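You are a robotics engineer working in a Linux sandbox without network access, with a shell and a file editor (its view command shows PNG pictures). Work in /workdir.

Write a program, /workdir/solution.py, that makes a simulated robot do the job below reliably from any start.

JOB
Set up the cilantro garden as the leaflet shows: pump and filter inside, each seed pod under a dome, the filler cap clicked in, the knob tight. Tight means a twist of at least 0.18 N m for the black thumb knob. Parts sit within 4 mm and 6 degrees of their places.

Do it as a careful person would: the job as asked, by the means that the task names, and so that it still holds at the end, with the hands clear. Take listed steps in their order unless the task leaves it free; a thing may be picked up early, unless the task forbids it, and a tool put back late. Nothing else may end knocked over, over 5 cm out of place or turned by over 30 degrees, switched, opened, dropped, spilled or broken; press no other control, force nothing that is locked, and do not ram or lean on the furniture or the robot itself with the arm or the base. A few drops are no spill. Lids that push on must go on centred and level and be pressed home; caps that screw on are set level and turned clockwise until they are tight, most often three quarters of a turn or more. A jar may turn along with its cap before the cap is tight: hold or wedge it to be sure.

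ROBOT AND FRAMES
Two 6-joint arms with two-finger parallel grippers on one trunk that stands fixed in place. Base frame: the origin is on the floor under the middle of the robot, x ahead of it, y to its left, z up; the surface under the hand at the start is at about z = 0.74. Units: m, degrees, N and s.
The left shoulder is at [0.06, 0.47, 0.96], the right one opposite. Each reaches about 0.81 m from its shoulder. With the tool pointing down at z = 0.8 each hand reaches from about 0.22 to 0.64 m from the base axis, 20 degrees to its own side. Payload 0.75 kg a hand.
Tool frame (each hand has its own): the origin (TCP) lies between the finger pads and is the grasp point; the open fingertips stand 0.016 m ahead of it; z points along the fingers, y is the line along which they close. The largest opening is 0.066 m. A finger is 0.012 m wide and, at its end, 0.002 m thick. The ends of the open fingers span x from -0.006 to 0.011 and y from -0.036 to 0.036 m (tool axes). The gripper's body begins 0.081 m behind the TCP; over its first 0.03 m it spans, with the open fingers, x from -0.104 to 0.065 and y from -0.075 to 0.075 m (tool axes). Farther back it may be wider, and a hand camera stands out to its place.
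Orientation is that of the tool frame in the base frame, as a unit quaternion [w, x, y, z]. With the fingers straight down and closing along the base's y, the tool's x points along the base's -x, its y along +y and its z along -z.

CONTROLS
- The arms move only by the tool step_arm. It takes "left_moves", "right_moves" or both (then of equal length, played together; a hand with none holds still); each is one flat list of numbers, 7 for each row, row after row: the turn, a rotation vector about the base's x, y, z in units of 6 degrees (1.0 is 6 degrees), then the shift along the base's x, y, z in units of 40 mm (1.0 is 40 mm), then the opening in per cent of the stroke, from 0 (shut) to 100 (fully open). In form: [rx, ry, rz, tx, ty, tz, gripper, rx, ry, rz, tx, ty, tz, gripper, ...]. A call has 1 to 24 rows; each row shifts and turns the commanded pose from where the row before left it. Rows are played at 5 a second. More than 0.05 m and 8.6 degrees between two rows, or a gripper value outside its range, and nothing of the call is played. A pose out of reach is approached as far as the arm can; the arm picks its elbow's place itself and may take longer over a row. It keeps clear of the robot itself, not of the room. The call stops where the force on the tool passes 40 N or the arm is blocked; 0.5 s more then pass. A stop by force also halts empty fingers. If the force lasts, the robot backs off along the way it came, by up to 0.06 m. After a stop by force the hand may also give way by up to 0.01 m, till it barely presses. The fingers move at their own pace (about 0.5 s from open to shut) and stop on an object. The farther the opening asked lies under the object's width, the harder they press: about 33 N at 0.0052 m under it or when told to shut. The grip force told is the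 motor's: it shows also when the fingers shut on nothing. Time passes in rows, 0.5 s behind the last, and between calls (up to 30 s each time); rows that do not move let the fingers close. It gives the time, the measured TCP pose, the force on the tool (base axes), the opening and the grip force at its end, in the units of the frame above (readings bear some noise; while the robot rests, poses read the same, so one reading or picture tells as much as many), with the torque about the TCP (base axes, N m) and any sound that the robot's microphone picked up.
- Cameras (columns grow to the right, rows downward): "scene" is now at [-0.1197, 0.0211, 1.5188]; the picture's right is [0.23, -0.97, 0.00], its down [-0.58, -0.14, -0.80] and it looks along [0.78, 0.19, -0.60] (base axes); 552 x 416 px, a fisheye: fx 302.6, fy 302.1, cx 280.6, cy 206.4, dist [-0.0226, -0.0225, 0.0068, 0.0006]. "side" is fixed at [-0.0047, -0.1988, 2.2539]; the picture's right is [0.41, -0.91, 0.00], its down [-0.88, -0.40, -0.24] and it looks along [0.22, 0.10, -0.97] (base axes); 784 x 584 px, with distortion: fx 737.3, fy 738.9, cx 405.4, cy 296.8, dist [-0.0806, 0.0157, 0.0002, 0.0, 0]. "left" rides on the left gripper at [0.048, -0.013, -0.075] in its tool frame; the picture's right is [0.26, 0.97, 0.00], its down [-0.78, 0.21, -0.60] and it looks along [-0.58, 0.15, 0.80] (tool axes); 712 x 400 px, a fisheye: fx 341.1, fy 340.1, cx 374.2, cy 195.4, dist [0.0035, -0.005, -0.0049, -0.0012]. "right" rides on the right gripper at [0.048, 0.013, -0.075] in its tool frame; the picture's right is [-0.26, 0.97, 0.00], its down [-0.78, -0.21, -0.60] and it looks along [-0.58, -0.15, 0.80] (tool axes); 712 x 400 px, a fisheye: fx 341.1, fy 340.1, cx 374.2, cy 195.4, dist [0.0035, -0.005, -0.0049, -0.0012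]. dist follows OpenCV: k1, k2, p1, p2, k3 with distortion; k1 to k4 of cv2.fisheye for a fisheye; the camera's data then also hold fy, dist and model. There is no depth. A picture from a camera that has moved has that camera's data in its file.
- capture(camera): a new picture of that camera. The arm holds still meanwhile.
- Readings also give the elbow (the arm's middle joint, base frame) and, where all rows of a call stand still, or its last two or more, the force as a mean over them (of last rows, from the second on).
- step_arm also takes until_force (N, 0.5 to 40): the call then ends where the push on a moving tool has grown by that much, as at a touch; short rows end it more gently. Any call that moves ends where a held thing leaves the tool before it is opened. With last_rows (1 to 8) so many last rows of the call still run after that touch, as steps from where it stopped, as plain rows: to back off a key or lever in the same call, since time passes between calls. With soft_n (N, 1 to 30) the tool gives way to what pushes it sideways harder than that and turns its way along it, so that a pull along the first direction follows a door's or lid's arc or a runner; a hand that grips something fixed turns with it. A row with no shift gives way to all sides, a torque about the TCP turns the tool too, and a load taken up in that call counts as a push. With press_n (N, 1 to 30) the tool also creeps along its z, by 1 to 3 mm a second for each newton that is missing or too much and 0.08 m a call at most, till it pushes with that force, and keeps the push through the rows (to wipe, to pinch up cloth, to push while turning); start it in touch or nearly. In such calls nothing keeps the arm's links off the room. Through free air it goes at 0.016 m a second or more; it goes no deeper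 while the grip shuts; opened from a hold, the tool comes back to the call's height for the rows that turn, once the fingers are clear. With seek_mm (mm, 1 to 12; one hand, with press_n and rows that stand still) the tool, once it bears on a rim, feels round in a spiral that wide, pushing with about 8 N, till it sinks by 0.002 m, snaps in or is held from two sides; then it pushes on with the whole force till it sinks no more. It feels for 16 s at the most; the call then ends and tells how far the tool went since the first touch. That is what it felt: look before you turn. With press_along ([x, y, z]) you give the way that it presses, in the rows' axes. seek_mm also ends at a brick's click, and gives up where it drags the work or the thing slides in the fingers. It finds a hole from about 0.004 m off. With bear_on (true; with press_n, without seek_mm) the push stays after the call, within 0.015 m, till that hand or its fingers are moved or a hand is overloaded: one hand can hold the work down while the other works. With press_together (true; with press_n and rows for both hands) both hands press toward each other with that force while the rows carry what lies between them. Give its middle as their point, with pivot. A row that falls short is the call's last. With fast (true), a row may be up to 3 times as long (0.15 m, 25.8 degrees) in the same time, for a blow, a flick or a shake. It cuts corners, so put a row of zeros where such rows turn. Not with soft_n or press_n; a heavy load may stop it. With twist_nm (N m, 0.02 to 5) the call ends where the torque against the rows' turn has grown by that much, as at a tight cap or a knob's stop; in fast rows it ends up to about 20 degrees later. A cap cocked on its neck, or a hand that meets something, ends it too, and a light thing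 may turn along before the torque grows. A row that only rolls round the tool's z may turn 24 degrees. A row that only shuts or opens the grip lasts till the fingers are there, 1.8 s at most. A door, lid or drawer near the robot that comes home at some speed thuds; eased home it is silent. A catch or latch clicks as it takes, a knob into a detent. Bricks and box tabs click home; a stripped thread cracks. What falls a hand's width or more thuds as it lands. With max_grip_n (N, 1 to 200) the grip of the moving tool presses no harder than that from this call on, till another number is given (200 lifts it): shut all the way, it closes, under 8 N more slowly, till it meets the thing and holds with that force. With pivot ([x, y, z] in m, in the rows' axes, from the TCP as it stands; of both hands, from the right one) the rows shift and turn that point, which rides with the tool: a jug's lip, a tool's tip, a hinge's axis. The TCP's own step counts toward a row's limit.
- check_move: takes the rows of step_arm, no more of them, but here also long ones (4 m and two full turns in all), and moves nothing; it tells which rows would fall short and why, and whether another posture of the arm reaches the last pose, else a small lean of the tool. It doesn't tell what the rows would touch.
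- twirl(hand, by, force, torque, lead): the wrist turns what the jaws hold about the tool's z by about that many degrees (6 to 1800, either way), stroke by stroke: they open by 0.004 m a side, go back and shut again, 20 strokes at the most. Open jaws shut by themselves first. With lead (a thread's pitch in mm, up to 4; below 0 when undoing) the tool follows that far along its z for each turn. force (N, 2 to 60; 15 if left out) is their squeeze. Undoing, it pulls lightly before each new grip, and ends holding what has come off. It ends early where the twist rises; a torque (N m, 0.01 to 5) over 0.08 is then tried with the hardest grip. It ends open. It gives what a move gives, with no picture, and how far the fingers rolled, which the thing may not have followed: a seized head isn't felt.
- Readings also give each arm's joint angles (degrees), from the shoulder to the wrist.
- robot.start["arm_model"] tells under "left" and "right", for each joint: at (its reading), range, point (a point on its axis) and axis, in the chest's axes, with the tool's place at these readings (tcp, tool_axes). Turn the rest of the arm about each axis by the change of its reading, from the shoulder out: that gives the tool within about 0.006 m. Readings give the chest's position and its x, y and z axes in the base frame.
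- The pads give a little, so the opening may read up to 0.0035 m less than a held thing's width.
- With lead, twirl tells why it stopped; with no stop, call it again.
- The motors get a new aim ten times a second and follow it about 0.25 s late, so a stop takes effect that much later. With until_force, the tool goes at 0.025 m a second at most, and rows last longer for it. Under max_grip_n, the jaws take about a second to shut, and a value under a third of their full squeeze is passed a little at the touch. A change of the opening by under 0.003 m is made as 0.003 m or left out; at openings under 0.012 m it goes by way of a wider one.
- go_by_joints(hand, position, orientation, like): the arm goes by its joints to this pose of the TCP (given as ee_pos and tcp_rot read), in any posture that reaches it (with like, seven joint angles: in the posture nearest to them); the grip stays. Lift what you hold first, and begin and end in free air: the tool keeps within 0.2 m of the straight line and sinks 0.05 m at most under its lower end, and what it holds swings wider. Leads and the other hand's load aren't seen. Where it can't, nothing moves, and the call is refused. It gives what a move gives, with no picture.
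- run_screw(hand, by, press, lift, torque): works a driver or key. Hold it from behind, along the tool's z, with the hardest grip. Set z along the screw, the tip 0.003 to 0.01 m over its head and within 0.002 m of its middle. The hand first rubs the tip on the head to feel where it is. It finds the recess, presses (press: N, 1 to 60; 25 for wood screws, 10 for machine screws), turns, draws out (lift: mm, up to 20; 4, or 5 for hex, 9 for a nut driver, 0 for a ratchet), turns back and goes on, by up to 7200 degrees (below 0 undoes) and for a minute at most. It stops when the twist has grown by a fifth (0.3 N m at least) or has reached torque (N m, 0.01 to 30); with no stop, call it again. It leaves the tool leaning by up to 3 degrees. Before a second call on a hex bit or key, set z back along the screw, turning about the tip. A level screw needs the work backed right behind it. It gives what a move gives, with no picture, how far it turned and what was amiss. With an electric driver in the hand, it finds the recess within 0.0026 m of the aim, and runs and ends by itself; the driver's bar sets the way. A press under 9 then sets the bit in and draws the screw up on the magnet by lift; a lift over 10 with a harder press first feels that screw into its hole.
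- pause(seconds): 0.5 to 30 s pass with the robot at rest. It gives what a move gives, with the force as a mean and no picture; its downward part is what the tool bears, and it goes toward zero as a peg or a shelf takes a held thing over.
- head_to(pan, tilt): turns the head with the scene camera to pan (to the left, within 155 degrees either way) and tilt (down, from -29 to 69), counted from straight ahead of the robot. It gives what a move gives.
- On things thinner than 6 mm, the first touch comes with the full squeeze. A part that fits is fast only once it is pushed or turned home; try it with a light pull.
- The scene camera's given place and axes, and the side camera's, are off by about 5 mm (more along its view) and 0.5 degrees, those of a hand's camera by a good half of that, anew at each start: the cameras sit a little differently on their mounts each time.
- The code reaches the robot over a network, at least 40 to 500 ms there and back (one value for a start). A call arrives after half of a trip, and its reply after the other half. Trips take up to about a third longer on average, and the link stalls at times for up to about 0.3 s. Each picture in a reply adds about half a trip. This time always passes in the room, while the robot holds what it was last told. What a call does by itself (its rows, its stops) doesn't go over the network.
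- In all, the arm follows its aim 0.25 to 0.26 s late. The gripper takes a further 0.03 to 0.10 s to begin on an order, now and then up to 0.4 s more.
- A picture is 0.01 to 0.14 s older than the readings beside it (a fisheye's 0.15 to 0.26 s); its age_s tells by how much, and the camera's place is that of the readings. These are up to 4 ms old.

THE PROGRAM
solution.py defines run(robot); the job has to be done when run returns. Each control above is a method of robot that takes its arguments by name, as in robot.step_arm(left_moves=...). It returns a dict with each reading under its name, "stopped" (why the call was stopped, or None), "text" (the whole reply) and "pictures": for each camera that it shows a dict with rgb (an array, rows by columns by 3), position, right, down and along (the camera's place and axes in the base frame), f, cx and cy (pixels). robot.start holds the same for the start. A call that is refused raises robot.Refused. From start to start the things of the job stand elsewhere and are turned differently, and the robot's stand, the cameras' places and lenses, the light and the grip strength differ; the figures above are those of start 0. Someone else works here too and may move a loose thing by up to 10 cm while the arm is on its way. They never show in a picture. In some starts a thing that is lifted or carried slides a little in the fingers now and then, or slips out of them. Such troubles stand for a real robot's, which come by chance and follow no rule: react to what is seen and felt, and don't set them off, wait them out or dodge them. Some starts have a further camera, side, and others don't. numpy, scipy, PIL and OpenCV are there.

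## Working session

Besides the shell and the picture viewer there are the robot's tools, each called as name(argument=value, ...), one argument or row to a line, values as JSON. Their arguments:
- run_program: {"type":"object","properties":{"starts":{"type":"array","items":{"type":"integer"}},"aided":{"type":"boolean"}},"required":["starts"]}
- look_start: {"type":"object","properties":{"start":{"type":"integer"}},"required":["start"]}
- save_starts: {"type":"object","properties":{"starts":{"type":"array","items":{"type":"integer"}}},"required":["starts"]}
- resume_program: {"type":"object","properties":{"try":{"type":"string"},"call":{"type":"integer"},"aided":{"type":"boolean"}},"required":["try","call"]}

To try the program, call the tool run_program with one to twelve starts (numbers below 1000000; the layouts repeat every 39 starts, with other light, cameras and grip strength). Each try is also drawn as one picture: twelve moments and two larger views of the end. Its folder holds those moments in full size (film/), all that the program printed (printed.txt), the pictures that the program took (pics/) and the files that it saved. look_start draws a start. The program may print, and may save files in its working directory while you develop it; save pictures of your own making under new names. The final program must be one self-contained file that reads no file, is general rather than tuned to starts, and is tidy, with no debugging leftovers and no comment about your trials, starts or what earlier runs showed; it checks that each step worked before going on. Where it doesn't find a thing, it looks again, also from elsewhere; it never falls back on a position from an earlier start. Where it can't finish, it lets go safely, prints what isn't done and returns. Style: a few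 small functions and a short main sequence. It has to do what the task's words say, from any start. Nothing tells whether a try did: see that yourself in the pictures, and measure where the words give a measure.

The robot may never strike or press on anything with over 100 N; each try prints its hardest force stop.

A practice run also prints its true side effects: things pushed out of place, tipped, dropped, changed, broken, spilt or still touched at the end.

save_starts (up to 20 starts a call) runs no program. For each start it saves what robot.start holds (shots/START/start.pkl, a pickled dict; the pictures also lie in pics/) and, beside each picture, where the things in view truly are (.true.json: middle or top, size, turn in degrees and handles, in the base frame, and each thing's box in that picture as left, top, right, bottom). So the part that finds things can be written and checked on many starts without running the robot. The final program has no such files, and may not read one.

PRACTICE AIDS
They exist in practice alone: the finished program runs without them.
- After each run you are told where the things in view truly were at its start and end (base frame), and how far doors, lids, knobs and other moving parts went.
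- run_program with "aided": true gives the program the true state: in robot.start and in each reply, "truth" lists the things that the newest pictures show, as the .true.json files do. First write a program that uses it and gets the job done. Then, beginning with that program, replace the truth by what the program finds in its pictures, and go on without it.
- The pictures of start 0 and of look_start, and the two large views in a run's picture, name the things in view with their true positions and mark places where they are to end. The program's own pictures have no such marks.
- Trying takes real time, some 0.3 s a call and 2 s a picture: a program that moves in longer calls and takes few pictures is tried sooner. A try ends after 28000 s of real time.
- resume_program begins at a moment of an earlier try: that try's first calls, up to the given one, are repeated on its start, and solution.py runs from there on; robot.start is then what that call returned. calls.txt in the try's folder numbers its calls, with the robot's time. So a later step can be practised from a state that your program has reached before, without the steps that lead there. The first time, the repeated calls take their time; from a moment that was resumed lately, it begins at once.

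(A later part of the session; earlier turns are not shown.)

```bash
cd /workdir/runs; ls 031_start39 | head -40; cut -c1-190 031_start39/log.txt
```

```text
calls.txt
ck0048.bin
ck0192.bin
ck0214.bin
ck0242.bin
ck0263.bin
ck0282.bin
ck0297.bin
ck0318.bin
ck0340.bin
ck0360.bin
ck0384.bin
ck0405.bin
ck0428.bin
ck0452.bin
ck0472.bin
ck0519.bin
ck0539.bin
ck0564.bin
ck0588.bin
ck0612.bin
ck0639.bin
ck0705.bin
ck0733.bin
film
film.png
log.txt
pics
printed.txt
shots.pkl
solution.py
spy.txt
v0004.jpg
v0007.jpg
v0010.jpg
v0013.jpg
v0016.jpg
v0019.jpg
v0022.jpg
v0025.jpg
  48    63 found   basket <508 -186 740 y0 l0> 0.24
  48    63 step    ===== surveyed cpu 43
     deck<281 41 740 y-87 l0> tank<576 8 740 y179 l0> lamp<664 323 740 y-100 l0> post<415 337 747 y37 l90> gauge<233 270 740 y-1 l0> cap<467 112 740 y0 l0> filter<372 146 740 y8 l0> knob<247
     [-0.7 -0.  -0.   1.6 -2.2 -0.9  0.2  0.4 -0.6  0.1  0.4 -0.  -1.4  0.8 -0.1]
     [-0.2 -0.1  0.2  0.1 -1.3 -1.2 -0.7  0.3 -0.4 -0.1  0.1 -0.  -0.3 -0.3  1.5]
  48    63 map     22 things
  48    63 step    ===== pump cpu 43
  48    63 plan    deck <281 41 740 y-87 l0> cost 2.6 ('left', '<277 41 771 y3 l180>', 0.014)
  52   101 locate  deck share 0.85 [0.2 0.5 1.3 | -0.0 -0.2 0.1]
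  55   105 grip    deck left gap 13.4 grip 29.9 [-0.5 0.4 0.8 | -0.0 -0.2 -0.2]
  59   111 hold    deck share 0.90 [-0.2 -0.0 -0.2 | -0.0 -0.2 -0.1]
  66   120 pulls   ((0.1-0.0571j), 0) <576 8 740 y179 l0> <425 41 740 y-163 l0> <310 27 740 y-93 l0> ['cap', 'filter', 'dome'] left
  66   120 aside   cap <468 112 740 y0 l0> <436 404 740 y0 l0> left
  70   133 locate  cap share 0.86 [0.2 0.0 0.6 | 0.0 0.0 -0.0]
  74   138 grip    cap left gap 27.4 grip 30.1 [-0.5 0.5 -0.5 | -0.0 0.2 0.0]
  78   143 hold    cap share 0.91 [0.1 -0.1 0.6 | 0.1 0.0 0.0]
  86   151 pulls   ((0.1-0.0571j), 0) <576 8 740 y179 l0> <425 41 740 y-163 l0> <310 27 740 y-93 l0> ['filter', 'dome'] left
  86   151 aside   filter <372 146 740 y8 l0> <336 308 740 y0 l0> left
  90   161 locate  filter share 0.98 [0.2 0.2 -0.0 | -0.1 0.0 -0.1]
  96   168 grip    filter left gap 19.2 grip 14.1 [-1.6 -0.6 0.7 | 0.1 -0.0 -0.4]
 100   173 hold    filter share 0.87 [0.2 0.3 0.1 | 0.1 -0.2 -0.2]
 107   181 pulls   ((0.1-0.0571j), 0) <577 8 740 y179 l0> <425 41 740 y-163 l0> <310 27 740 y-93 l0> ['dome'] left
 107   181 aside   dome <330 -158 740 y2 l0> <392 -344 740 y0 l0> right
 111   191 locate  dome share 0.48 [-0.7 -0.1 -0.1 | 0.0 -0.0 0.0]
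 115   197 grip    dome right gap 45.4 grip 14.4 [-0.3 0.2 -1.1 | 0.2 -0.5 0.6]
 119   202 hold    dome share 0.46 [-0.6 -0.2 0.1 | 0.0 0.3 -0.0]
 126   211 pulls   ((0.1-0.0571j), 0) <577 8 740 y179 l0> <425 41 740 y-163 l0> <310 27 740 y-93 l0> [] left
 131   222 locate  tank share 0.92 [-0.8 0.5 -0.2 | 0.2 -0.1 0.0]
 136   233 pull    [10.0 5.2 0.5 | 0.9 -1.0 0.8] gap 5.8 F [ 5.7 -4.3 -7.9] 
 143   245 locate  tank share 0.62 [3.4 5.6 -0.1 | 0.0 0.0 1.6]
 143   245 pulls   ((-0.1-0.0571j), 0) <428 47 740 y-162 l0> <317 30 740 y-93 l0> <317 30 740 y-93 l0> [] left
 146   254 locate  tank share 0.91 [0.0 -0.0 -0.2 | -0.0 0.0 -0.0]
 151   266 pull    [-3.1 0.6 1.5 | 2.6 -0.2 -2.0] gap 6.6 F [ 1.3 -6.4 -8.4] 
 157   275 locate  tank share 0.64 [-14.5 -2.1 0.0 | 0.0 -0.0 -6.1]
 157   275 pulls   (0.1463, 90) <303 28 740 y-99 l0> <311 30 740 y-91 l0> <311 30 740 y-91 l0> [] right
 160   282 locate  tank share 0.78 [-0.0 -0.0 0.5 | 0.2 -0.0 0.0]
 164   288 pull    [-11.0 2.2 0.3 | -0.0 0.8 -0.3] gap 12.4 F [-8.6 -6.5  7.4] 
 170   297 locate  tank share 0.63 [4.1 1.4 0.1 | 0.0 -0.0 -2.0]
 170   297 plan    pump <353 508 740 y147 l0> cost 0.7 ('left', '<354 510 773 y-123 l180>', 0.044)
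 173   303 locate  pump share 0.86 [0.0 -0.2 -0.0 | 0.0 -0.1 -0.1]
 177   308 grip    pump left gap 43.2 grip 29.6 [0.6 1.2 0.4 | 0.2 -0.3 -0.2]
 181   316 hold    pump share 0.91 [1.6 0.1 -0.3 | 0.1 -0.5 0.1]
 181   316 locate  tank share 0.84 [-0.1 -0.3 -0.1 | -0.1 0.0 0.9]
 184   319 over    pump to home (-2.8 -2.2 18.6 | -7.1 5.7 -0.0) to aim (-0.9 -0.3 0.3 | -0.1 0.2 -0.0) gap 43.2 F [-2.   3.3  0.3] 
 185   323 in      pump to home (0.5 0.2 2.3 | 0.5 -0.3 0.4) to aim (0.5 0.2 -2.7 | 0.5 -0.3 0.4) gap 43.2 F [-2.8  2.7  0.9] 
 186   325 in      pump to home (0.5 -0.7 -0.7 | 0.1 -0.1 0.2) to aim (0.5 -0.7 -0.7 | 0.1 -0.1 0.2) gap 43.2 F [-0.36 -0.05  9.67] 
 192   332 locate  pump share 0.80 [0.2 -0.9 -0.7 | -1.1 0.1 0.1]
 192   332 locate  tank share 0.85 [-0.1 -0.2 -0.3 | 0.0 0.1 0.5]
 192   332 seat    pump (0.6 0.4 -0.4 | -0.0 -1.1 -0.4) 0.6
 192   332 step    ===== filter cpu 63
 192   332 plan    filter <336 308 740 y-0 l0> cost 2.6 ('left', '<339 308 781 y180 l180>', 0.034)
 195   337 locate  filter share 0.95 [0.2 -0.2 -0.1 | -0.0 -0.1 -0.1]
 200   343 grip    filter left gap 33.2 grip 14.1 [-1.0 -0.1 -0.8 | -0.1 -0.1 0.2]
 204   351 hold    filter share 0.96 [0.1 1.0 -0.3 | 0.3 -0.0 0.0]
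 204   351 locate  tank share 0.93 [0.2 -0.3 -0.2 | -0.0 -0.2 0.2]
 206   354 over    filter to home (1.7 1.7 17.9 | 6.2 -9.2 -0.1) to aim (-0.1 -0.3 0.6 | 0.2 -0.2 -0.1) gap 33.2 F [ 1.6 -4.4 -1.9] 
 207   357 in      filter to home (-0.6 -0.5 1.8 | -0.1 0.2 0.0) to aim (-0.6 -0.5 -3.2 | -0.1 0.2 0.0) gap 33.2 F [-1.   2.8  1. ] 
 208   360 in      filter to home (-0.8 -0.1 -1.1 | -0.1 -0.1 0.2) to aim (-0.8 -0.1 -1.1 | -0.1 -0.1 0.2) gap 33.2 F [-0.32  0.1  12.  ] 
 214   367 locate  filter share 0.90 [-0.5 0.1 -1.4 | 0.1 0.2 0.3]
 214   367 locate  tank share 0.91 [-0.1 -0.1 -0.5 | 0.0 0.0 -0.0]
 214   367 seat    filter (-0.2 -0.4 -0.9 | -0.1 0.1 0.4) 1.0
 214   367 step    ===== deck cpu 64
 214   367 plan    deck <115 -0 833 y-90 l0> cost 2.6 ('left', '<117 -0 864 y-180 l180>', 0.014)
 217   372 locate  tank share 0.91 [-0.1 0.3 -0.4 | 0.1 -0.0 0.1]
 220   376 locate  deck share 0.76 [-0.0 0.2 0.0 | -0.1 -0.0 -0.0]
 224   381 grip    deck left gap 13.4 grip 30.2 [0.8 0.6 -0.5 | 0.2 -0.1 -0.1]
 228   387 hold    deck share 0.89 [0.2 -0.0 -0.2 | -0.0 -0.1 0.0]
 229   387 locate  tank share 0.69 [0.9 -1.0 0.1 | 0.0 -0.0 0.1]
 229   387 locate  tank share 0.00 [-0.2 0.3 -0.4 | 0.1 -0.0 0.1]
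 229   387 recall  [0.0 0.0 0.0 | 0.0 0.0 0.0]
 233   392 over    deck to home (12.6 -27.4 7.6 | 0.1 0.2 12.2) to aim (-1.3 0.8 0.6 | 0.1 0.1 0.2) gap 13.4 F [ 1.2 -1.3 -3.7] 
 234   396 in      deck to home (-0.7 -12.9 7.3 | 0.1 -0.5 0.1) to aim (-0.7 3.1 0.3 | 0.1 -0.5 0.1) gap 13.4 F [-1.8  1.7 -2.2] 
 235   400 in      deck to home (0.8 0.4 1.2 | -0.2 -0.5 0.1) to aim (0.8 0.4 1.2 | -0.2 -0.5 0.1) gap 13.4 F [ 2.9 -3.4 -1.9] 
 236   402 in      deck to home (0.7 0.0 1.2 | -0.2 -0.5 0.1) to aim (0.7 0.0 1.2 | -0.2 -0.5 0.1) gap 13.4 F [ 2.06 -2.75  0.75] 
 242   408 locate  deck share 0.85 [-0.0 -0.0 0.7 | -0.0 0.1 0.0]
 242   408 locate  tank share 0.99 [-0.1 -0.4 -0.1 | -0.1 -0.0 0.0]
 242   408 seat    deck (-0.0 -0.5 0.8 | -0.1 0.1 0.1) 0.9
 242   408 step    ===== basket cpu 66
 242   408 plan    basket <484 -396 740 y0 l0> cost 2.3 ('right', '<487 -396 787 y-180 l180>', 0.041)
 246   417 locate  basket share 0.74 [-0.4 -0.1 -0.1 | -0.0 -0.0 0.0]
 250   423 grip    basket right gap 39.9 grip 17.6 [2.7 0.7 0.3 | -0.2 -0.3 0.5]
 254   429 hold    basket share 0.67 [1.3 1.2 0.3 | 0.2 -0.6 -0.0]
 254   429 locate  deck share 0.86 [-0.4 0.0 0.3 | -0.0 0.0 0.0]
 256   432 over    basket to home (-0.5 0.0 36.5 | -0.0 0.0 0.2) to aim (-0.5 0.0 -1.5 | -0.0 0.0 0.2) gap 39.9 F [-0.6 -0.1  0.7] 
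 258   435 in      basket to home (-1.4 0.8 7.4 | 0.2 -0.1 -0.0) to aim (-1.3 0.8 -0.6 | 0.2 -0.1 -0.0) gap 39.9 F [1.37 0.61 1.67] 
 263   441 locate  basket share 0.75 [1.9 0.5 -0.1 | -0.1 -2.0 0.0]
 263   441 locate  deck share 0.85 [-0.3 0.1 0.3 | -0.1 0.0 0.1]
 263   441 seat    basket (-0.6 2.1 -0.7 | 2.0 0.1 -0.0) 1.5
 263   441 step    ===== basket cpu 69
 263   441 plan    basket <530 -192 740 y1 l0> cost 5.9 ('right', '<522 -190 784 y-14 l150>', 0.041)
 266   448 locate  basket share 0.65 [-0.5 -0.3 -0.0 | 0.0 -0.0 0.0]
 270   453 grip    basket right gap 38.9 grip 17.0 [0.4 -0.2 -0.4 | -0.2 -0.2 0.1]
 274   460 hold    basket share 0.75 [0.0 0.2 0.0 | 0.2 -0.2 -0.0]
 274   460 locate  deck share 0.83 [0.2 -0.2 0.5 | 0.2 -0.1 -0.0]
 275   461 over    basket to home (0.4 -0.4 37.6 | 0.0 0.1 -0.4) to aim (0.2 -0.4 -0.4 | 0.0 0.1 -0.4) gap 38.9 F [ 2.9  7.6 -0.3] 
 277   465 in      basket to home (-2.2 -0.0 5.9 | -0.1 0.0 0.4) to aim (-2.3 -0.0 -2.1 | -0.1 0.0 0.4) gap 38.9 F [1.35 0.66 2.12] 
 282   471 locate  basket share 0.69 [-0.2 -0.5 0.0 | 0.4 -0.0 0.0]
 282   471 locate  deck share 0.88 [0.1 -0.4 0.1 | 0.1 0.0 0.0]
 282   471 seat    basket (0.1 -0.2 -0.2 | 0.0 0.4 -0.0) 0.4
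 282   471 step    ===== basket cpu 71
 282   471 plan    basket <609 -270 740 y0 l0> cost 3.2 ('right', '<604 -268 786 y-15 l170>', 0.041)
 285   477 locate  basket share 0.02 [0.3 -0.3 0.0 | 0.0 0.0 0.0]
Trouble: the basket is not where it was
 288   484 locate  tank share 0.77 [-0.4 -0.7 -0.3 | -0.0 -0.0 -0.0]
 297   501 found   basket <585 -188 740 y0 l0> 0.60
 297   501 map     22 things
 297   501 step    ===== basket cpu 78
 297   501 plan    basket <585 -189 740 y0 l0> cost 3.5 ('right', '<580 -189 786 y0 l170>', 0.041)
 300   509 locate  basket share 0.68 [-0.2 -0.1 0.1 | 0.0 0.0 -0.0]
 306   517 grip    basket right gap 40.1 grip 18.1 [2.3 -0.5 0.4 | -0.2 -0.2 -0.2]
 310   523 hold    basket share 0.74 [0.0 0.3 -0.4 | -0.1 0.4 -0.0]
 310   523 locate  deck share 0.74 [1.0 0.3 0.2 | 0.2 -0.2 -0.1]
 311   525 over    basket to home (0.9 -0.2 37.6 | 0.2 0.1 -0.3) to aim (0.7 -0.3 -0.4 | 0.2 0.1 -0.3) gap 40.1 F [0.9 1.1 1.1] 
 313   529 in      basket to home (-2.3 -0.9 6.2 | -0.2 -0.0 0.3) to aim (-2.3 -0.9 -1.8 | -0.2 -0.0 0.3) gap 40.1 F [0.82 0.95 1.4 ] 
 318   534 locate  basket share 0.61 [0.2 -0.2 0.2 | 0.3 -0.6 0.0]
 318   534 locate  deck share 0.81 [0.4 0.2 0.1 | 0.1 -0.2 -0.1]
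 318   534 seat    basket (0.4 -0.1 0.2 | 0.4 0.2 0.1) 0.6
 318   534 step    ===== basket cpu 80
 318   534 plan    basket <568 -119 740 y1 l0> cost 4.4 ('right', '<562 -121 785 y16 l160>', 0.041)
 321   538 locate  basket share 0.67 [-0.3 -0.1 -0.1 | -0.0 0.0 -0.0]
 325   544 grip    basket right gap 39.9 grip 18.6 [2.4 0.1 -0.1 | 0.2 -0.4 -0.2]
 329   550 hold    basket share 0.74 [0.3 0.3 0.1 | 0.0 -0.1 0.0]
 329   550 locate  deck share 0.86 [1.2 -0.4 1.0 | 0.0 0.1 -0.1]
 333   555 over    basket to home (-0.4 -0.1 37.6 | 0.1 0.1 -0.0) to aim (-0.4 -0.1 -0.4 | 0.1 0.1 -0.0) gap 39.8 F [ 2.8  5.7 -2.1] 
 335   558 in      basket to home (-2.2 -0.8 5.8 | -0.4 0.1 0.3) to aim (-2.2 -0.8 -2.2 | -0.4 0.1 0.3) gap 39.8 F [0.37 0.1  1.83] 
 340   564 locate  basket share 0.55 [0.1 0.3 0.5 | -0.5 -0.2 0.0]
 340   564 locate  deck share 0.76 [0.4 0.0 0.5 | 0.0 0.0 0.1]
 340   564 seat    basket (-0.2 -0.2 0.0 | 0.2 -0.5 -0.1) 0.5
 340   564 step    ===== pod cpu 82
 340   564 plan    pod <374 -421 740 y-3 l0> cost 2.6 ('right', '<377 -421 787 y177 l180>', 0.0255)
 344   575 locate  pod share 0.66 [0.0 0.4 0.4 | 0.0 0.0 0.0]
 348   581 grip    pod right gap 24.7 grip 14.1 [-0.1 0.0 -0.6 | 0.2 -0.2 -0.1]
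 352   587 hold    pod share 0.65 [-0.2 0.0 1.9 | 1.3 -0.9 0.0]
 352   587 locate  deck share 0.86 [0.1 -0.2 0.5 | -0.1 0.1 -0.2]
 353   588 over    pod to home (-0.9 0.1 43.8 | -0.1 0.4 -0.0) to aim (-0.8 0.1 -0.2 | -0.1 0.4 -0.0) gap 24.7 F [-1.8 -2.8 -0.7] 
 355   592 in      pod to home (0.1 0.5 11.9 | 0.1 -0.4 0.1) to aim (0.1 0.5 -1.1 | 0.1 -0.4 0.1) gap 24.7 F [1.41 0.71 5.21] 
 360   599 locate  pod share 0.87 [-0.4 1.4 -1.0 | 1.4 -0.1 -0.0]
 360   599 locate  deck share 0.93 [-0.1 -0.0 0.2 | -0.1 0.1 -0.1]
 360   599 seat    pod (-1.4 -0.2 -1.3 | 0.1 1.5 0.0) 1.6
 360   599 step    ===== pod cpu 84
 360   599 plan    pod <588 -425 740 y0 l0> cost 6.1 ('right', '<582 -419 784 y-45 l150>', 0.0255)
 363   605 locate  pod share 0.59 [-0.9 0.0 0.3 | -0.1 -0.0 -0.0]
 369   612 grip    pod right gap 24.7 grip 13.9 [0.0 -1.2 -1.0 | -0.4 0.4 -0.0]
 373   620 hold    pod share 0.76 [-0.3 0.2 0.0 | -0.0 -0.2 -0.0]
 373   620 locate  deck share 0.84 [0.5 0.3 0.7 | 0.2 -0.0 -0.1]
 377   624 over    pod to home (-0.8 0.8 43.6 | 0.3 0.1 -0.0) to aim (-1.0 0.9 -0.4 | 0.3 0.1 -0.0) gap 24.7 F [0.  1.2 1.2] 
 379   628 in      pod to home (1.6 0.1 12.0 | -0.3 -0.2 0.0) to aim (1.6 0.1 -1.0 | -0.3 -0.2 0.0) gap 24.7 F [1.42 1.72 4.48] 
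 384   635 locate  pod share 0.76 [-0.0 1.1 0.6 | 0.7 -0.3 0.1]
 384   635 locate  deck share 0.91 [0.1 0.3 0.1 | 0.0 -0.0 0.1]
 384   635 seat    pod (-0.7 0.0 0.5 | 0.2 0.7 -0.1) 0.7
 384   635 step    ===== pod cpu 86
 384   635 plan    pod <477 -330 740 y-1 l0> cost 2.6 ('right', '<480 -330 787 y179 l180>', 0.0255)
 388   645 locate  pod share 0.60 [-0.4 -0.0 0.2 | 0.0 0.0 -0.0]
 392   651 grip    pod right gap 24.1 grip 13.6 [-1.1 -1.0 -1.3 | 0.1 -0.1 0.2]
 396   658 hold    pod share 0.57 [-0.8 1.2 0.1 | 1.4 1.5 0.0]
 396   658 locate  deck share 0.82 [-0.2 0.2 0.2 | -0.0 0.0 0.0]
 398   660 over    pod to home (-0.3 -0.0 43.6 | -0.2 0.0 -0.2) to aim (-0.2 -0.0 -0.4 | -0.2 0.0 -0.2) gap 24.1 F [ 1.1  1.5 -0.7] 
 400   664 in      pod to home (-2.5 0.0 11.7 | 0.0 0.2 -0.2) to aim (-2.5 0.1 -1.3 | 0.0 0.2 -0.2) gap 24.1 F [-0.58 -1.54  1.79] 
 405   670 locate  pod share 0.74 [-0.7 1.3 -0.8 | 0.9 0.1 -0.0]
 405   670 locate  deck share 0.83 [-0.6 0.2 0.2 | 0.1 0.0 0.2]
 405   670 seat    pod (-1.0 -0.4 -0.9 | -0.1 0.8 -0.2) 1.1
 405   670 step    ===== pod cpu 88
 405   670 plan    pod <491 -128 740 y-2 l0> cost 3.9 ('right', '<485 -129 785 y13 l160>', 0.0255)
 408   677 locate  pod share 0.94 [-0.0 0.2 -0.1 | -0.0 0.0 -0.0]
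 415   685 grip    pod right gap 23.8 grip 13.4 [0.5 0.1 0.6 | -0.0 -0.0 -0.1]
 419   691 hold    pod share 0.83 [2.1 1.9 1.3 | 2.3 -2.8 -0.0]
 419   691 locate  deck share 0.83 [-0.1 0.6 -0.5 | 0.0 -0.1 0.0]
 421   694 over    pod to home (-0.2 -1.0 42.9 | -0.2 0.1 0.0) to aim (-0.3 -1.0 -1.1 | -0.2 0.1 0.0) gap 23.8 F [-1.8 -5.8 -0.4] 
 423   698 in      pod to home (-0.0 -1.2 12.6 | -0.2 0.2 -0.1) to aim (-0.1 -1.2 -0.4 | -0.2 0.2 -0.1) gap 23.8 F [-1.1  -2.26  3.02] 
 428   705 locate  pod share 0.75 [-0.7 -1.2 0.9 | 0.0 0.2 0.0]
 428   705 locate  deck share 0.80 [0.2 0.3 -0.1 | 0.0 -0.0 0.1]
 428   705 seat    pod (1.5 -0.8 1.0 | -0.2 -0.0 -0.1) 1.9
 428   705 step    ===== dome cpu 90
 428   705 plan    dome <413 -255 740 y-1 l0> cost 0.8 ('right', '<415 -254 767 y-151 l180>', 0.0475)
 432   715 locate  dome share 0.37 [-1.0 0.1 0.3 | -0.0 -0.0 -0.0]
 437   721 grip    dome right gap 45.6 grip 13.8 [0.9 -0.4 -0.2 | -0.3 0.3 -0.3]
 441   727 hold    dome share 0.60 [0.5 0.6 -0.9 | -0.7 0.1 0.0]
 441   727 locate  deck share 0.90 [-0.1 0.3 -0.0 | -0.0 -0.1 0.1]
 445   732 over    dome to home (-0.3 1.5 17.8 | -7.9 4.5 -0.4) to aim (-1.5 -0.6 1.1 | -0.1 0.1 -0.4) gap 45.6 F [ 1.6  0.9 -1.4] 
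 446   735 in      dome to home (-1.2 -1.4 0.4 | -0.0 0.1 0.3) to aim (-1.2 -1.4 -3.6 | -0.0 0.1 0.3) gap 47.4 F [ 0.3 -0.2  1.2] 
 447   737 in      dome to home (-0.3 -0.7 -0.4 | 0.3 -0.1 0.4) to aim (-0.3 -0.7 -1.4 | 0.3 -0.1 0.4) gap 47.9 F [-0.34 -0.26  3.24] 
 452   742 locate  dome share 0.52 [-0.1 -1.2 0.4 | -0.5 -1.2 -0.0]
 452   742 locate  deck share 0.76 [-0.3 -0.7 0.3 | -0.1 0.2 0.0]
< truncated lines 224-233 >
...in      dome to home (0.4 -1.6 0.1 | 0.1 0.4 -0.1) to aim (0.4 -1.6 -0.9 | 0.1 0.4 -0.1) gap 47.3 F [-0.91 -2.07  4.78] 
 472   775 locate  dome share 0.50 [1.1 1.0 -1.0 | 0.3 -1.0 -0.0]
 472   775 locate  deck share 1.00 [0.3 0.3 0.1 | -0.0 0.0 0.1]
 472   775 seat    dome (-0.7 0.9 -1.0 | 1.0 0.3 -0.1) 1.3
 472   775 step    ===== dome cpu 94
 472   775 plan    dome <392 -345 740 y-32 l0> cost 0.8 ('right', '<395 -345 767 y178 l180>', 0.0475)
 472   775 route   rise 0.00 bow 0.06 clear 0.024 beyond 0
 475   780 locate  dome share 0.55 [0.1 0.2 0.2 | -0.0 -0.0 0.0]
 479   786 grip    dome right gap 45.7 grip 12.7 [0.8 -0.5 0.5 | -0.1 0.0 -0.3]
 483   793 hold    dome share 0.51 [0.2 -0.5 -0.7 | -0.6 0.1 0.0]
 483   793 locate  deck share 0.93 [-0.1 0.1 0.2 | -0.0 0.0 -0.1]
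 486   797 over    dome to home (-1.6 1.2 16.7 | -8.1 -4.6 0.0) to aim (-0.5 -0.8 0.2 | -0.3 -0.1 0.0) gap 45.7 F [ 0.7  2.4 -1.6] 
 487   800 in      dome to home (3.1 0.9 9.7 | 0.5 -0.4 -0.4) to aim (3.1 0.9 5.7 | 0.5 -0.4 -0.4) gap 45.7 F [2.6 3.2 3.2] 
 490   803 hold    dome share 0.46 [-0.6 0.2 0.6 | -0.1 0.1 -0.0]
 490   803 locate  deck share 0.71 [0.1 0.2 0.5 | 0.0 -0.0 0.2]
 494   808 over    dome to home (2.4 -0.4 17.4 | 4.5 7.7 0.1) to aim (0.4 0.8 1.0 | 0.0 -0.1 0.1) gap 45.7 F [ 3.3  4.9 -1.8] 
 495   811 in      dome to home (-0.5 1.5 8.4 | 0.6 -0.1 0.3) to aim (-0.5 1.5 4.4 | 0.6 -0.1 0.3) gap 45.7 F [1.6 2.8 3.7] 
 498   813 hold    dome share 0.48 [-0.3 0.2 0.2 | 0.2 -0.1 -0.0]
 498   813 locate  deck share 0.84 [0.1 0.6 0.2 | -0.0 0.0 0.0]
 500   816 over    dome to home (2.5 -1.4 15.8 | 4.3 8.1 0.0) to aim (0.7 -0.3 -0.5 | -0.2 0.3 -0.0) gap 45.7 F [-3.2 -4.   0.1] 
 501   819 in      dome to home (-0.7 1.7 8.7 | 0.7 -0.1 0.3) to aim (-0.7 1.7 4.7 | 0.7 -0.1 0.3) gap 45.7 F [1.5 3.6 2. ] 
 504   822 hold    dome share 0.38 [0.0 0.0 -0.1 | 0.1 -0.1 -0.0]
 504   822 locate  deck share 0.86 [-0.1 0.7 0.0 | 0.0 -0.0 0.0]
 505   824 over    dome to home (-1.2 1.8 16.3 | -7.9 -4.7 0.4) to aim (-0.1 -0.1 -0.2 | -0.1 -0.3 0.4) gap 45.7 F [-0.1  0.   1.4] 
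 506   828 in      dome to home (0.6 -0.3 7.6 | 0.4 -0.1 -0.6) to aim (0.6 -0.3 3.6 | 0.4 -0.1 -0.6) gap 47.8 F [ 1.7  2.6 -0.3] 
Trouble: the dome did not go in
 509   833 locate  tank share 0.76 [-0.0 -0.0 -0.1 | -0.0 -0.0 -0.5]
 512   841 hold    dome share 0.68 [-0.2 -0.3 0.4 | 0.1 -0.2 0.0]
 519   850 map     22 things
 519   850 step    ===== dome cpu 103
 519   850 plan    dome <393 -343 740 y-29 l0> cost 0.8 ('right', '<396 -343 767 y-179 l180>', 0.0475)
 522   854 locate  dome share 0.53 [0.0 -0.1 0.4 | -0.0 -0.0 0.0]
 526   860 grip    dome right gap 45.6 grip 14.0 [-0.3 -0.5 -1.8 | -0.0 -0.1 0.5]
 530   867 hold    dome share 0.45 [0.6 0.4 -1.2 | -0.0 -0.1 -0.0]
 530   867 locate  deck share 0.88 [0.5 -0.0 0.5 | -0.1 -0.0 -0.0]
 532   870 over    dome to home (1.7 -1.4 15.8 | 4.5 8.0 0.2) to aim (-0.2 -0.3 -0.7 | -0.0 0.2 0.2) gap 45.1 F [ 2.1  2.7 -1.4] 
 533   872 in      dome to home (-1.0 -0.3 3.8 | 0.1 -0.2 0.6) to aim (-1.0 -0.3 -0.2 | 0.1 -0.2 0.6) gap 45.1 F [ 2.4  5.5 -1.2] 
 534   875 in      dome to home (-1.8 -2.3 -0.8 | -0.3 -0.2 0.3) to aim (-1.8 -2.3 -1.8 | -0.3 -0.2 0.3) gap 47.3 F [ 0.61 -0.43  1.64] 
 539   880 locate  dome share 0.50 [-1.9 -2.0 1.2 | 0.2 0.5 -0.0]
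 539   880 locate  deck share 0.85 [0.2 -0.4 0.1 | 0.1 0.0 -0.0]
 539   880 seat    dome (1.7 -2.0 1.1 | -0.5 0.1 -0.0) 2.7
 539   880 step    ===== dome cpu 105
 539   880 plan    dome <420 -108 740 y-0 l0> cost 2.1 ('right', '<420 -108 767 y-60 l160>', 0.0475)
 542   886 locate  dome share 0.40 [-0.0 -0.0 0.3 | 0.0 0.1 -0.0]
 546   892 grip    dome right gap 45.2 grip 14.6 [-0.1 0.4 -0.6 | -0.1 -0.3 0.0]
 550   898 hold    dome share 0.50 [0.2 -0.1 0.1 | 0.8 -0.3 0.0]
 550   898 locate  deck share 0.92 [0.3 -0.1 0.2 | -0.1 -0.1 0.0]
 554   903 over    dome to home (-1.2 -2.3 15.5 | 6.3 -6.2 0.2) to aim (0.4 -0.8 -0.9 | -0.0 0.1 0.2) gap 45.1 F [-0.4 -1.5  0.3] 
 555   906 in      dome to home (1.8 0.7 1.4 | -0.2 -0.1 -0.5) to aim (1.8 0.7 -2.6 | -0.2 -0.1 -0.5) gap 45.7 F [0.3 0.  3.8] 
 556   908 in      dome to home (1.3 2.0 1.0 | 0.2 0.2 -0.4) to aim (1.3 2.0 0.0 | 0.2 0.2 -0.4) gap 47.3 F [0.61 1.   6.46] 
 561   915 locate  dome share 0.37 [5.7 2.8 0.3 | -0.1 0.1 -0.0]
 561   915 locate  deck share 0.81 [1.1 -0.4 0.5 | 0.0 0.0 0.1]
 561   915 seat    dome (-3.4 4.5 -0.2 | -0.1 -0.1 -0.2) 5.8
 564   918 locate  dome share 0.39 [3.8 1.1 0.9 | -1.0 -0.8 0.0]
 564   918 locate  deck share 0.84 [1.1 0.1 -0.1 | -0.0 0.2 -0.2]
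 564   918 seat    dome (-1.2 2.4 1.1 | 1.0 -0.9 0.2) 2.8
 564   918 step    ===== gauge cpu 108
 564   918 plan    gauge <233 269 740 y-2 l0> cost 2.1 ('left', '<236 270 797 y-167 l180>', 0.024)
 568   927 locate  gauge share 0.86 [0.7 0.6 -0.4 | 0.1 -0.1 0.0]
 572   932 grip    gauge left gap 22.4 grip 30.7 [-0.3 -0.8 -0.2 | -0.0 -0.2 -0.2]
 576   938 hold    gauge share 0.92 [0.4 -0.0 -0.6 | -0.2 -0.5 -0.0]
 576   938 locate  deck share 0.69 [0.3 0.7 0.1 | -0.2 -0.1 0.0]
 580   943 over    gauge to home (2.1 0.2 46.8 | 7.5 -7.8 -0.1) to aim (0.9 -1.1 1.3 | -0.2 -0.0 -0.0) gap 22.4 F [ 0.  -1.  -1.3] 
 581   946 in      gauge to home (0.6 0.0 33.4 | -0.3 -0.1 0.2) to aim (0.6 0.0 -1.6 | -0.3 -0.1 0.2) gap 22.4 F [ 1.1 -0.6  1. ] 
 583   950 in      gauge to home (-0.2 1.2 5.0 | -0.2 -0.0 0.2) to aim (-0.2 1.2 0.0 | -0.2 -0.0 0.2) gap 22.4 F [ 1.29 -1.22  1.54] 
 588   955 locate  gauge share 0.96 [0.4 1.2 -0.1 | -0.2 -0.5 -0.0]
 588   955 locate  deck share 0.84 [0.3 1.2 0.1 | -0.3 0.1 -0.0]
 588   955 seat    gauge (-0.2 0.1 0.2 | 0.5 0.2 0.0) 0.3
 588   955 step    ===== cap cpu 111
 588   955 plan    cap <437 404 740 y-0 l0> cost 2.3 ('left', '<442 404 765 y180 l170>', 0.028)
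 588   955 route   rise 0.02 bow 0.06 clear 0.023 beyond 0
 591   960 locate  cap share 0.85 [-0.4 0.1 0.4 | 0.0 -0.0 0.0]
 595   965 grip    cap left gap 27.5 grip 29.8 [0.2 -0.6 -0.5 | 0.0 -0.2 0.2]
 600   977 hold    cap share 0.94 [0.1 0.0 0.5 | 0.1 0.2 0.0]
 600   977 locate  deck share 0.84 [0.1 0.4 -0.1 | 0.1 -0.0 -0.1]
 604   982 over    cap to home (-0.3 0.5 9.7 | 4.9 -3.1 -0.1) to aim (-1.1 -0.9 -1.4 | -0.3 -0.1 -0.1) gap 27.5 F [0.2 0.5 0.2] 
 605   984 in      cap to home (-1.3 -0.1 3.1 | 0.1 0.4 0.1) to aim (-1.3 -0.1 1.9 | 0.1 0.4 0.1) gap 27.5 F [-0.4  4.7  4.4] 
   call 606 step_arm ['heard: snap'] {'heard': 'snap'}
 606   987 in      cap to home (-2.0 -0.5 0.2 | 0.2 0.5 0.1) to aim (-2.0 -0.5 0.2 | 0.2 0.5 0.1) gap 27.5 F [ 1.05 -0.69 32.58] 
 612   994 locate  cap share 0.96 [0.6 0.8 1.6 | -0.0 1.1 -0.0]
 612   994 locate  deck share 0.92 [0.7 0.5 -0.0 | 0.1 0.0 -0.1]
 612   994 seat    cap (-0.2 0.1 1.7 | -1.0 -0.2 0.1) 1.8
 612   994 step    ===== post cpu 113
 612   994 plan    post <415 335 747 y36 l90> cost 9.2 ('left', '<470 261 760 y-54 l150>', 0.026)
 617  1009 locate  post share 1.00 [0.2 -0.4 0.2 | 0.0 -0.1 -0.1]
 620  1013 grip    post left gap 25.2 grip 30.2 [0.5 -0.1 1.8 | -0.2 -0.3 0.1]
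 626  1029 hold    post share 0.93 [0.3 -0.0 -0.2 | -0.0 -0.0 0.0]
 626  1029 locate  tank share 0.93 [-0.7 -0.1 -0.0 | -0.0 -0.0 0.2]
 630  1034 over    post to home (4.1 1.5 44.1 | 9.9 -7.3 0.3) to aim (2.1 -0.5 0.1 | -0.1 -0.3 0.3) gap 25.2 F [ 1.5 -4.2 -2.1] 
 631  1038 in      post to home (0.4 -0.8 32.4 | 0.2 0.3 -0.4) to aim (0.4 -0.8 0.4 | 0.2 0.3 -0.4) gap 25.2 F [ 1.6 -2.   1.7] 
 633  1042 in      post to home (0.4 -0.4 0.1 | -0.1 0.4 -0.4) to aim (0.4 -0.4 0.1 | -0.1 0.4 -0.4) gap 25.2 F [ 1.86 -2.21  7.46] 
 639  1049 locate  post share 0.95 [1.2 -0.4 -2.0 | 0.1 -0.4 -2.4]
 639  1049 locate  tank share 0.99 [-0.3 0.3 0.1 | -0.1 -0.1 -0.1]
 639  1049 seat    post (0.6 1.6 -2.3 | 0.3 0.1 -2.3) 2.7
 639  1049 step    ===== lamp cpu 117
 639  1049 plan    lamp <665 322 740 y-100 l0> cost 5.7 ('left', '<659 323 760 y170 l160>', 0.044)
 639  1049 route   rise 0.04 bow 0.06 clear 0.022 beyond 0
 643  1058 locate  post share 0.79 [3.2 2.0 -2.0 | 0.6 -0.9 2.0]
 646  1065 locate  lamp share 0.89 [-2.9 -0.8 1.6 | 0.5 -0.1 0.5]
 653  1073 grip    lamp left gap 43.3 grip 29.6 [0.8 -0.5 -0.2 | -0.2 -0.5 -0.3]
 654  1074 route   rise 0.24 bow 0.00 clear 0.036 beyond 0
   call 655 step_arm ['left hand out of reach, approached as far as the arm can: row 8 (row 8: the arm is stretched; short by 0.005 m and 0.0 degrees)'] {}
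 657  1079 hold    lamp share 0.77 [-0.1 -0.0 0.5 | 0.1 1.7 -0.1]
 658  1079 locate  tank share 0.69 [1.9 0.2 0.3 | 0.0 0.2 0.1]
 658  1079 locate  post share 0.00 [3.2 2.1 -2.0 | 0.6 -0.9 2.0]
 658  1079 recall  [0.0 0.0 0.0 | 0.0 0.0 0.0]
 663  1092 over    lamp to home (2.0 2.4 18.7 | -4.8 7.4 -0.0) to aim (0.4 0.9 -0.1 | 0.2 0.4 0.0) gap 43.3 F [-2.3  4.9 -1.7] 
 664  1095 in      lamp to home (1.6 -0.4 18.5 | 0.6 -1.0 -0.4) to aim (1.6 -0.4 10.2 | 0.6 -1.0 -0.4) gap 43.5 F [ 1.7 -2.6  4.4] 
 667  1097 hold    lamp share 0.81 [-0.1 0.1 0.0 | -0.0 -0.0 -0.0]
 668  1097 locate  tank share 0.70 [2.0 0.1 0.4 | 0.0 0.2 0.1]
 668  1097 locate  post share 0.00 [3.2 2.1 -2.0 | 0.6 -0.9 2.0]
 668  1097 recall  [0.0 0.0 0.0 | 0.0 0.0 -0.0]
 672  1103 over    lamp to home (3.2 5.5 31.4 | -3.8 5.6 0.1) to aim (0.0 2.8 12.8 | 1.2 -1.4 0.1) gap 43.5 F [ 1.1  1.4 34.8] 
   call 673 step_arm ['stopped in row 7 (left hand): the force on the tool passed its limit at 40 N (the readings are from after the stop); the commanded pose is now the mea'] {}
 673  1105 in      lamp to home (4.8 6.9 31.9 | -3.4 5.1 0.3) to aim (4.8 6.9 23.6 | -3.4 5.1 0.3) gap 43.3 F [ 2.  -4.   3.4] stopped in row 7 (left hand): the force on the tool passed its 
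 676  1107 hold    lamp share 0.81 [-0.2 0.1 0.2 | 0.1 0.1 -0.1]
 677  1107 locate  tank share 0.71 [2.0 0.2 0.4 | 0.0 0.2 0.1]
 677  1107 locate  post share 0.00 [3.2 2.1 -2.0 | 0.6 -0.9 2.0]
 677  1107 recall  [0.0 0.0 0.0 | -0.0 -0.0 0.0]
 681  1112 over    lamp to home (0.3 0.7 18.8 | -5.2 7.2 0.2) to aim (-1.3 -0.8 -0.4 | -0.2 0.2 0.2) gap 43.3 F [ 1.2 -2.  -2.4] 
 682  1115 in      lamp to home (1.4 0.6 18.6 | 0.9 -1.0 -0.3) to aim (1.4 0.6 10.3 | 0.9 -1.0 -0.3) gap 43.3 F [ 2.1 -2.6  5.4] 
 685  1118 hold    lamp share 0.81 [0.0 0.0 -0.0 | 0.0 -0.0 0.0]
 686  1118 locate  tank share 0.70 [2.0 0.1 0.3 | 0.0 0.2 0.1]
 686  1118 locate  post share 0.00 [3.2 2.1 -2.0 | 0.6 -0.9 2.0]
 686  1118 recall  [0.0 0.0 0.0 | 0.0 -0.0 -0.0]
 690  1123 over    lamp to home (1.7 3.5 31.6 | -4.0 5.9 0.2) to aim (-1.5 0.8 12.7 | 1.0 -1.1 0.2) gap 43.3 F [-1.5  6.2 31.2] 
   call 691 step_arm ['stopped in row 7 (left hand): the force on the tool passed its limit at 40 N (the readings are from after the stop); the commanded pose is now the mea'] {}
 691  1125 in      lamp to home (4.2 5.2 32.2 | -3.5 5.4 -0.2) to aim (4.2 5.2 23.9 | -3.5 5.4 -0.2) gap 43.3 F [ 1.1 -2.5  2.9] stopped in row 7 (left hand): the force on the tool passed it
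Trouble: the lamp did not go in
 694  1130 locate  tank share 0.69 [1.1 -0.2 0.0 | -0.0 -0.0 0.1]
 697  1140 hold    lamp share 0.85 [0.1 0.1 0.1 | 0.3 0.2 0.1]
 705  1150 map     22 things
 705  1150 step    ===== lamp cpu 131
 705  1150 plan    lamp <566 379 740 y-0 l0> cost 2.9 ('left', '<566 371 760 y90 l180>', 0.044)
 709  1162 locate  post share 0.84 [-0.5 0.7 -1.3 | 0.3 -0.4 -0.9]
 712  1168 locate  lamp share 0.70 [-0.0 -0.3 1.6 | -0.5 -0.0 -0.1]
 716  1174 grip    lamp left gap 43.3 grip 30.1 [1.1 0.9 -0.4 | 0.2 0.1 0.0]
 717  1175 route   rise 0.22 bow 0.00 clear 0.029 beyond 0
 720  1182 hold    lamp share 0.64 [0.5 -0.0 -0.4 | 0.0 -3.9 0.0]
 721  1182 locate  tank share 0.73 [1.4 0.2 0.4 | 0.0 0.2 0.0]
 721  1182 locate  post share 0.95 [-0.4 0.6 -1.2 | 0.3 -0.4 -0.9]
 721  1182 recall  [-0.3 -0.3 -0.0 | -0.0 -0.0 0.0]
 725  1188 over    lamp to home (-0.2 -0.1 18.9 | -5.0 6.9 -0.3) to aim (-1.8 -1.6 -0.4 | -0.0 -0.1 -0.3) gap 43.3 F [ 0.4  1.7 -1.8] 
 726  1191 in      lamp to home (-0.1 -0.5 9.7 | -0.1 0.2 0.1) to aim (-0.1 -0.5 1.4 | -0.1 0.2 0.1) gap 43.3 F [ 4.1 -4.6 -0.9] 
 727  1194 in      lamp to home (-2.1 -0.7 0.7 | -0.0 0.1 0.2) to aim (-2.1 -0.7 0.7 | -0.0 0.1 0.2) gap 43.3 F [ 1.85 -3.2   2.29] 
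 733  1201 locate  lamp share 0.61 [-4.3 2.3 0.2 | 0.3 -4.2 -0.0]
 733  1201 locate  post share 0.81 [-0.1 0.6 0.2 | -0.4 -1.5 -0.2]
 733  1201 seat    lamp (-0.7 -0.3 0.1 | 2.7 0.8 0.2) 1.8
 733  1201 step    ===== knob cpu 135
 733  1201 plan    knob <247 357 740 y-0 l0> cost 1000.0 None
 733  1201 aside   knob <247 357 740 y-0 l0> <440 200 740 y0 l0> left
 733  1201 route   rise 0.04 bow 0.06 clear 0.023 beyond 0
 737  1214 locate  knob share 0.89 [0.4 -0.0 -0.2 | 0.0 -0.0 -0.0]
 742  1220 grip    knob left gap 28.9 grip 30.5 [1.2 -0.3 0.2 | 0.4 0.1 0.3]
 746  1226 hold    knob share 0.96 [-0.0 0.0 -1.1 | 0.0 -0.9 -0.0]
 753  1233 plan    knob <440 200 740 y0 l0> cost 2.2 ('left', '<441 200 760 y-180 l180>', 0.03)
 753  1233 route   rise 0.14 bow 0.06 clear 0.029 beyond 0
 756  1240 locate  lamp share 0.54 [-4.5 2.2 0.2 | 0.8 -0.3 -1.4]
 756  1240 route   rise 0.14 bow 0.06 clear 0.027 beyond 0
 759  1247 locate  knob share 0.84 [-0.0 0.1 -0.2 | 0.0 -0.0 -0.0]
 765  1254 grip    knob left gap 28.9 grip 30.1 [-2.2 -1.1 0.7 | -0.1 0.2 -0.2]
 766  1256 route   rise 0.22 bow 0.00 clear 0.026 beyond 0
 770  1262 hold    knob share 0.92 [-0.7 0.4 -0.2 | -0.2 -0.8 0.0]
 771  1262 locate  tank share 0.80 [1.9 -0.0 0.5 | 0.1 0.2 -0.1]
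 771  1262 locate  lamp share 0.43 [-4.5 2.6 0.1 | 0.8 -0.3 -1.3]
 771  1262 recall  [-0.0 0.4 -0.1 | 0.0 -0.0 0.1]
 773  1265 over    knob to home (-0.1 -0.1 18.8 | -0.2 0.3 0.0) to aim (-0.1 -0.1 -0.2 | -0.2 0.3 0.0) gap 28.9 F [ 4.7 -5.7  2.5] 
 774  1267 in      knob to home (0.2 1.4 4.9 | -0.4 -0.8 0.0) to aim (0.2 1.4 4.9 | -0.4 -0.8 0.0) gap 28.9 F [ 3.53 -4.5   5.89] 
 777  1276 turn    186 <353 33 972 y-24 l179> gap 28.9 tz 0.08 [ 4.  -5.4 -2.5]
 785  1297 turn    480 <353 33 971 y-25 l178> gap 27.4 tz 0.08 [ 1.2 -1.4 -0.1]
 793  1316 turn    774 <353 33 970 y-25 l178> gap 28.9 tz 0.08 [ 3.7 -4.   3.4]
 803  1338 turn    1067 <354 33 970 y-24 l178> gap 27.2 tz 0.11 [ 3.6 -4.3  7. ]
 810  1356 turn    1361 <352 33 968 y-24 l178> gap 28.7 tz 0.07 [ 0.9 -0.7  2.2]
 817  1374 turn    1655 <353 32 969 y-24 l178> gap 27.4 tz 0.07 [ 2.8 -4.   4.2]
 824  1393 turn    1948 <353 33 968 y-24 l178> gap 28.7 tz 0.10 [ 1.1 -2.8  1.7]
   call 831 step_arm ['stopped in row 11 (left hand): the torque grew by the amount asked; the commanded pose is now the measured one'] {}
 831  1411 turn    2182 <352 31 969 y35 l178> gap 27.9 tz -0.17 [ 1.3 -3.1  2.5]
   call 839 step_arm ['stopped in row 10 (left hand): the torque grew by the amount asked; the commanded pose is now the measured one'] {}
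 839  1425 fine    -133 <354 30 967 y-102 l179> gap 27.4 tz 0.08 [ 2.  -2.7  2.5]
 845  1435 locate  tank share 0.62 [0.7 -0.2 0.2 | -0.0 -0.0 0.6]
The garden is set up.
END call 846 clock 1435 real time 3379 cpu 147
TRUTH [('n tank', [0.308, 0.031, 0.78], -92.0), ('r pump', [0.294, 0.044, 0.774], 87.0), ('filter', [0.292, 0.008, 0.771], 88.0), ('n deck', [0.308, 0.032, 0.821], -92.0), ('basket', [0.319,
```

```bash
cd /workdir/dev; cat sh.py lib.py ed.py
```

```text
"""sh.py run n1 n2 ... [s=scale] [c=WxH] [k=cols] : overlays"""
from lib import *
def shots(run):
    d=glob.glob(f'/workdir/runs/{run}*')[0];S=pickle.load(open(d+'/shots.pkl','rb'))
    for s in S: s['dir']=d
    return S
def view_of(s):
    v=View(dict(s['lens'],rgb=cv2.imread(s['dir']+'/'+s['file'])[...,::-1].copy()));v.pose=s['pose'];v.free=np.unpackbits(s['free'])[:v.free.size].reshape(v.free.shape);return v
if __name__=='__main__':
    o=dict(a.split('=') for a in sys.argv[1:] if '=' in a);a=[x for x in sys.argv[1:] if '=' not in x];ims=[];cache={}
    run=a[0]
    for n in a[1:]:
        if ':' in n: run,n=n.split(':')
        if run not in cache: cache[run]=shots(run)
        S=[s for s in cache[run] if s['n']==int(n)];v=view_of(S[-1]);sc=float(o.get('s',1.5))
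        if len(S)>1: v.free=np.max([view_of(s).free for s in S],0)
        items=[(BY[k].shape,T) for s in S for k,T in s['items']]
        if 'all' in o: items+=[(BY[k].shape,T) for k,T in S[-1]['things']]
        im=draw(v,[] if 'raw' in o else items,sc)
        if 'c' in o:
            c=tuple(map(int,o['c'].split('x')));ctr=v.project(apply(items[0][1],items[0][0].middle))*sc if items else np.array([356,200])*sc
            im=cv2.getRectSubPix(im,c,tuple(float(round(x)) for x in ctr))
        ims.append(label(im,run+' '+n+' '+' '.join(s['tag'] for s in S[1:])))
    show(ims,int(o.get('k',2)))
import glob,pickle,sys,time
def DBG(*a): pass
exec(''.join(open(f).read() for f in sorted(glob.glob('/workdir/dev/src/[1-8]_*.py'))))
from plot import grid as sheet, panel
np.set_printoptions(precision=4, suppress=True, linewidth=170)
def bright(im,g=.75,top=230): return np.clip(255*(im/top)**g,0,255).astype(np.uint8)
def draw(view,items,scale=2,crop=None,hidden=None):
    im=cv2.resize(bright(view.rgb),None,fx=scale,fy=scale,interpolation=cv2.INTER_CUBIC);pts=[]
    for k,(shape,T) in enumerate(items):
        P,D=view.edges(shape,T,hidden);uv=(view.project(P)+.5)*scale-.5;pts.append(uv)
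        for u in uv: cv2.circle(im,tuple(np.round(u*16).astype(int)),12,[(255,0,255),(0,255,255),(255,255,0),(0,255,0)][k%4],-1,cv2.LINE_AA,4)
    if crop:
        c=np.vstack(pts);c=(c.min(0)+c.max(0))/2 if len(c) else np.array([356,200])*scale
        im=cv2.getRectSubPix(im,crop,tuple(float(v) for v in np.round(c)))
    return im
def label(im,t): cv2.putText(im,str(t),(4,14),0,.45,(255,255,255),3);cv2.putText(im,str(t),(4,14),0,.45,(200,0,0),1);return im
def show(ims,n): sheet(ims,n,'/workdir/tmp/m.png')
NAMES={'garden tank':'tank','green deck':'deck','water pump':'pump','blue filter':'filter','net basket':'basket','cilantro seed pod':'pod','clear dome':'dome'}
def truths(l): return [(NAMES[t['name']],pose([*t['centre'][:2],t['foot_top_z'][0]],[0,0,t['yaw']])) for t in l['truth']]
class Fake:
    def __init__(s,start): s.start=start
BY={k.name:k for ks in KINDS for k in ks}
def surveyed(st):
    Vs,Ts,wood=pickle.load(open(f'/workdir/tmp/sv_{st}.pkl','rb'));V=[]
    for lens,T,free in Vs: v=View(lens);v.pose=T;v.free=free;V.append(v)
    return V,[Thing(BY[n],T) for n,T in Ts],wood
class FakeRobot:
    start=pickle.load(open('/workdir/shots/0/start.pkl','rb'))
def offline(st):
    V,T,maps=surveyed(st);w=World(FakeRobot);w.things=T;w.wood,w.room,w.table=maps;w.bare=w.wood>0;return w,V

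def spied(run):
    import ast
    L=open(glob.glob(f'/workdir/runs/{run}*/spy.txt')[0]).read().split('\n');out={}
    for a,b in zip(L[::2],L[1::2]):
        d={'head':a,'text':b}
        for part in b.strip().split(' | '):
            k,_,v=part.partition(': ')
            try: d[k]=ast.literal_eval(v)
            except Exception: pass
        out[int(a.split()[0])]=d
    return out
def q_of(r,side):
    w,*ax=r[side+'_tcp_rot'];return backward(side,pose(r[side+'_ee_pos'],unit(np.array(ax))*2*np.degrees(np.arctan2(norm(ax),w))))
def jac(side,q):
    T=forward(side,q);out=[]
    for d in np.eye(6)*1e-3:
        U=forward(side,q+d);out.append(np.r_[(U-T)[:3,3],np.radians(untwist(U@inv(T))[3:])]/np.radians(1e-3))
    return np.array(out).T
def ck(run,n):
    import zlib,io
    d={'robot':FakeRobot}
    for k in [k for ks in KINDS+[(PLATE,)] for k in ks]:
        d['k'+k.name],d['s'+k.name]=k,k.shape
        for i,h in enumerate(k.homes): d['h%d'%i+k.name]=h
    for nm,c in globals().items():
        if isinstance(c,type): d['c'+nm]=c
    u=pickle.Unpickler(io.BytesIO(zlib.decompress(open(glob.glob(f'/workdir/runs/{run}*/ck{n:04d}.bin')[0],'rb').read())));u.persistent_load=d.get;return u.load()

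def mm(T): return '(%.1f %.1f %.1f | %.1f %.1f %.1f)' % (*(untwist(T) * ([1e3] * 3 + [1] * 3)),)
def diff(A, B): return '[%.1f %.1f %.1f | %.1f %.1f %.1f]' % (*(A - B)[:3, 3] * 1e3, *untwist(A @ inv(B))[3:])
def at(T): return '<%.0f %.0f %.0f y%.0f l%.0f>' % (*T[:3, 3] * 1e3, heading(T), lean(T))
import glob
def P(n): return glob.glob(f'/workdir/dev/src/{n}_*.py')[0] if isinstance(n,int) else n
def sub(p,a,b,n=1):
    p=P(p);s=open(p).read();assert a in s,(p,a);open(p,'w').write(s.replace(a,b,n))
def between(p,a,b,new):
    p=P(p);s=open(p).read();i=s.index(a);j=s.index(b,i) if b else len(s);open(p,'w').write(s[:i]+new+s[j:])
```

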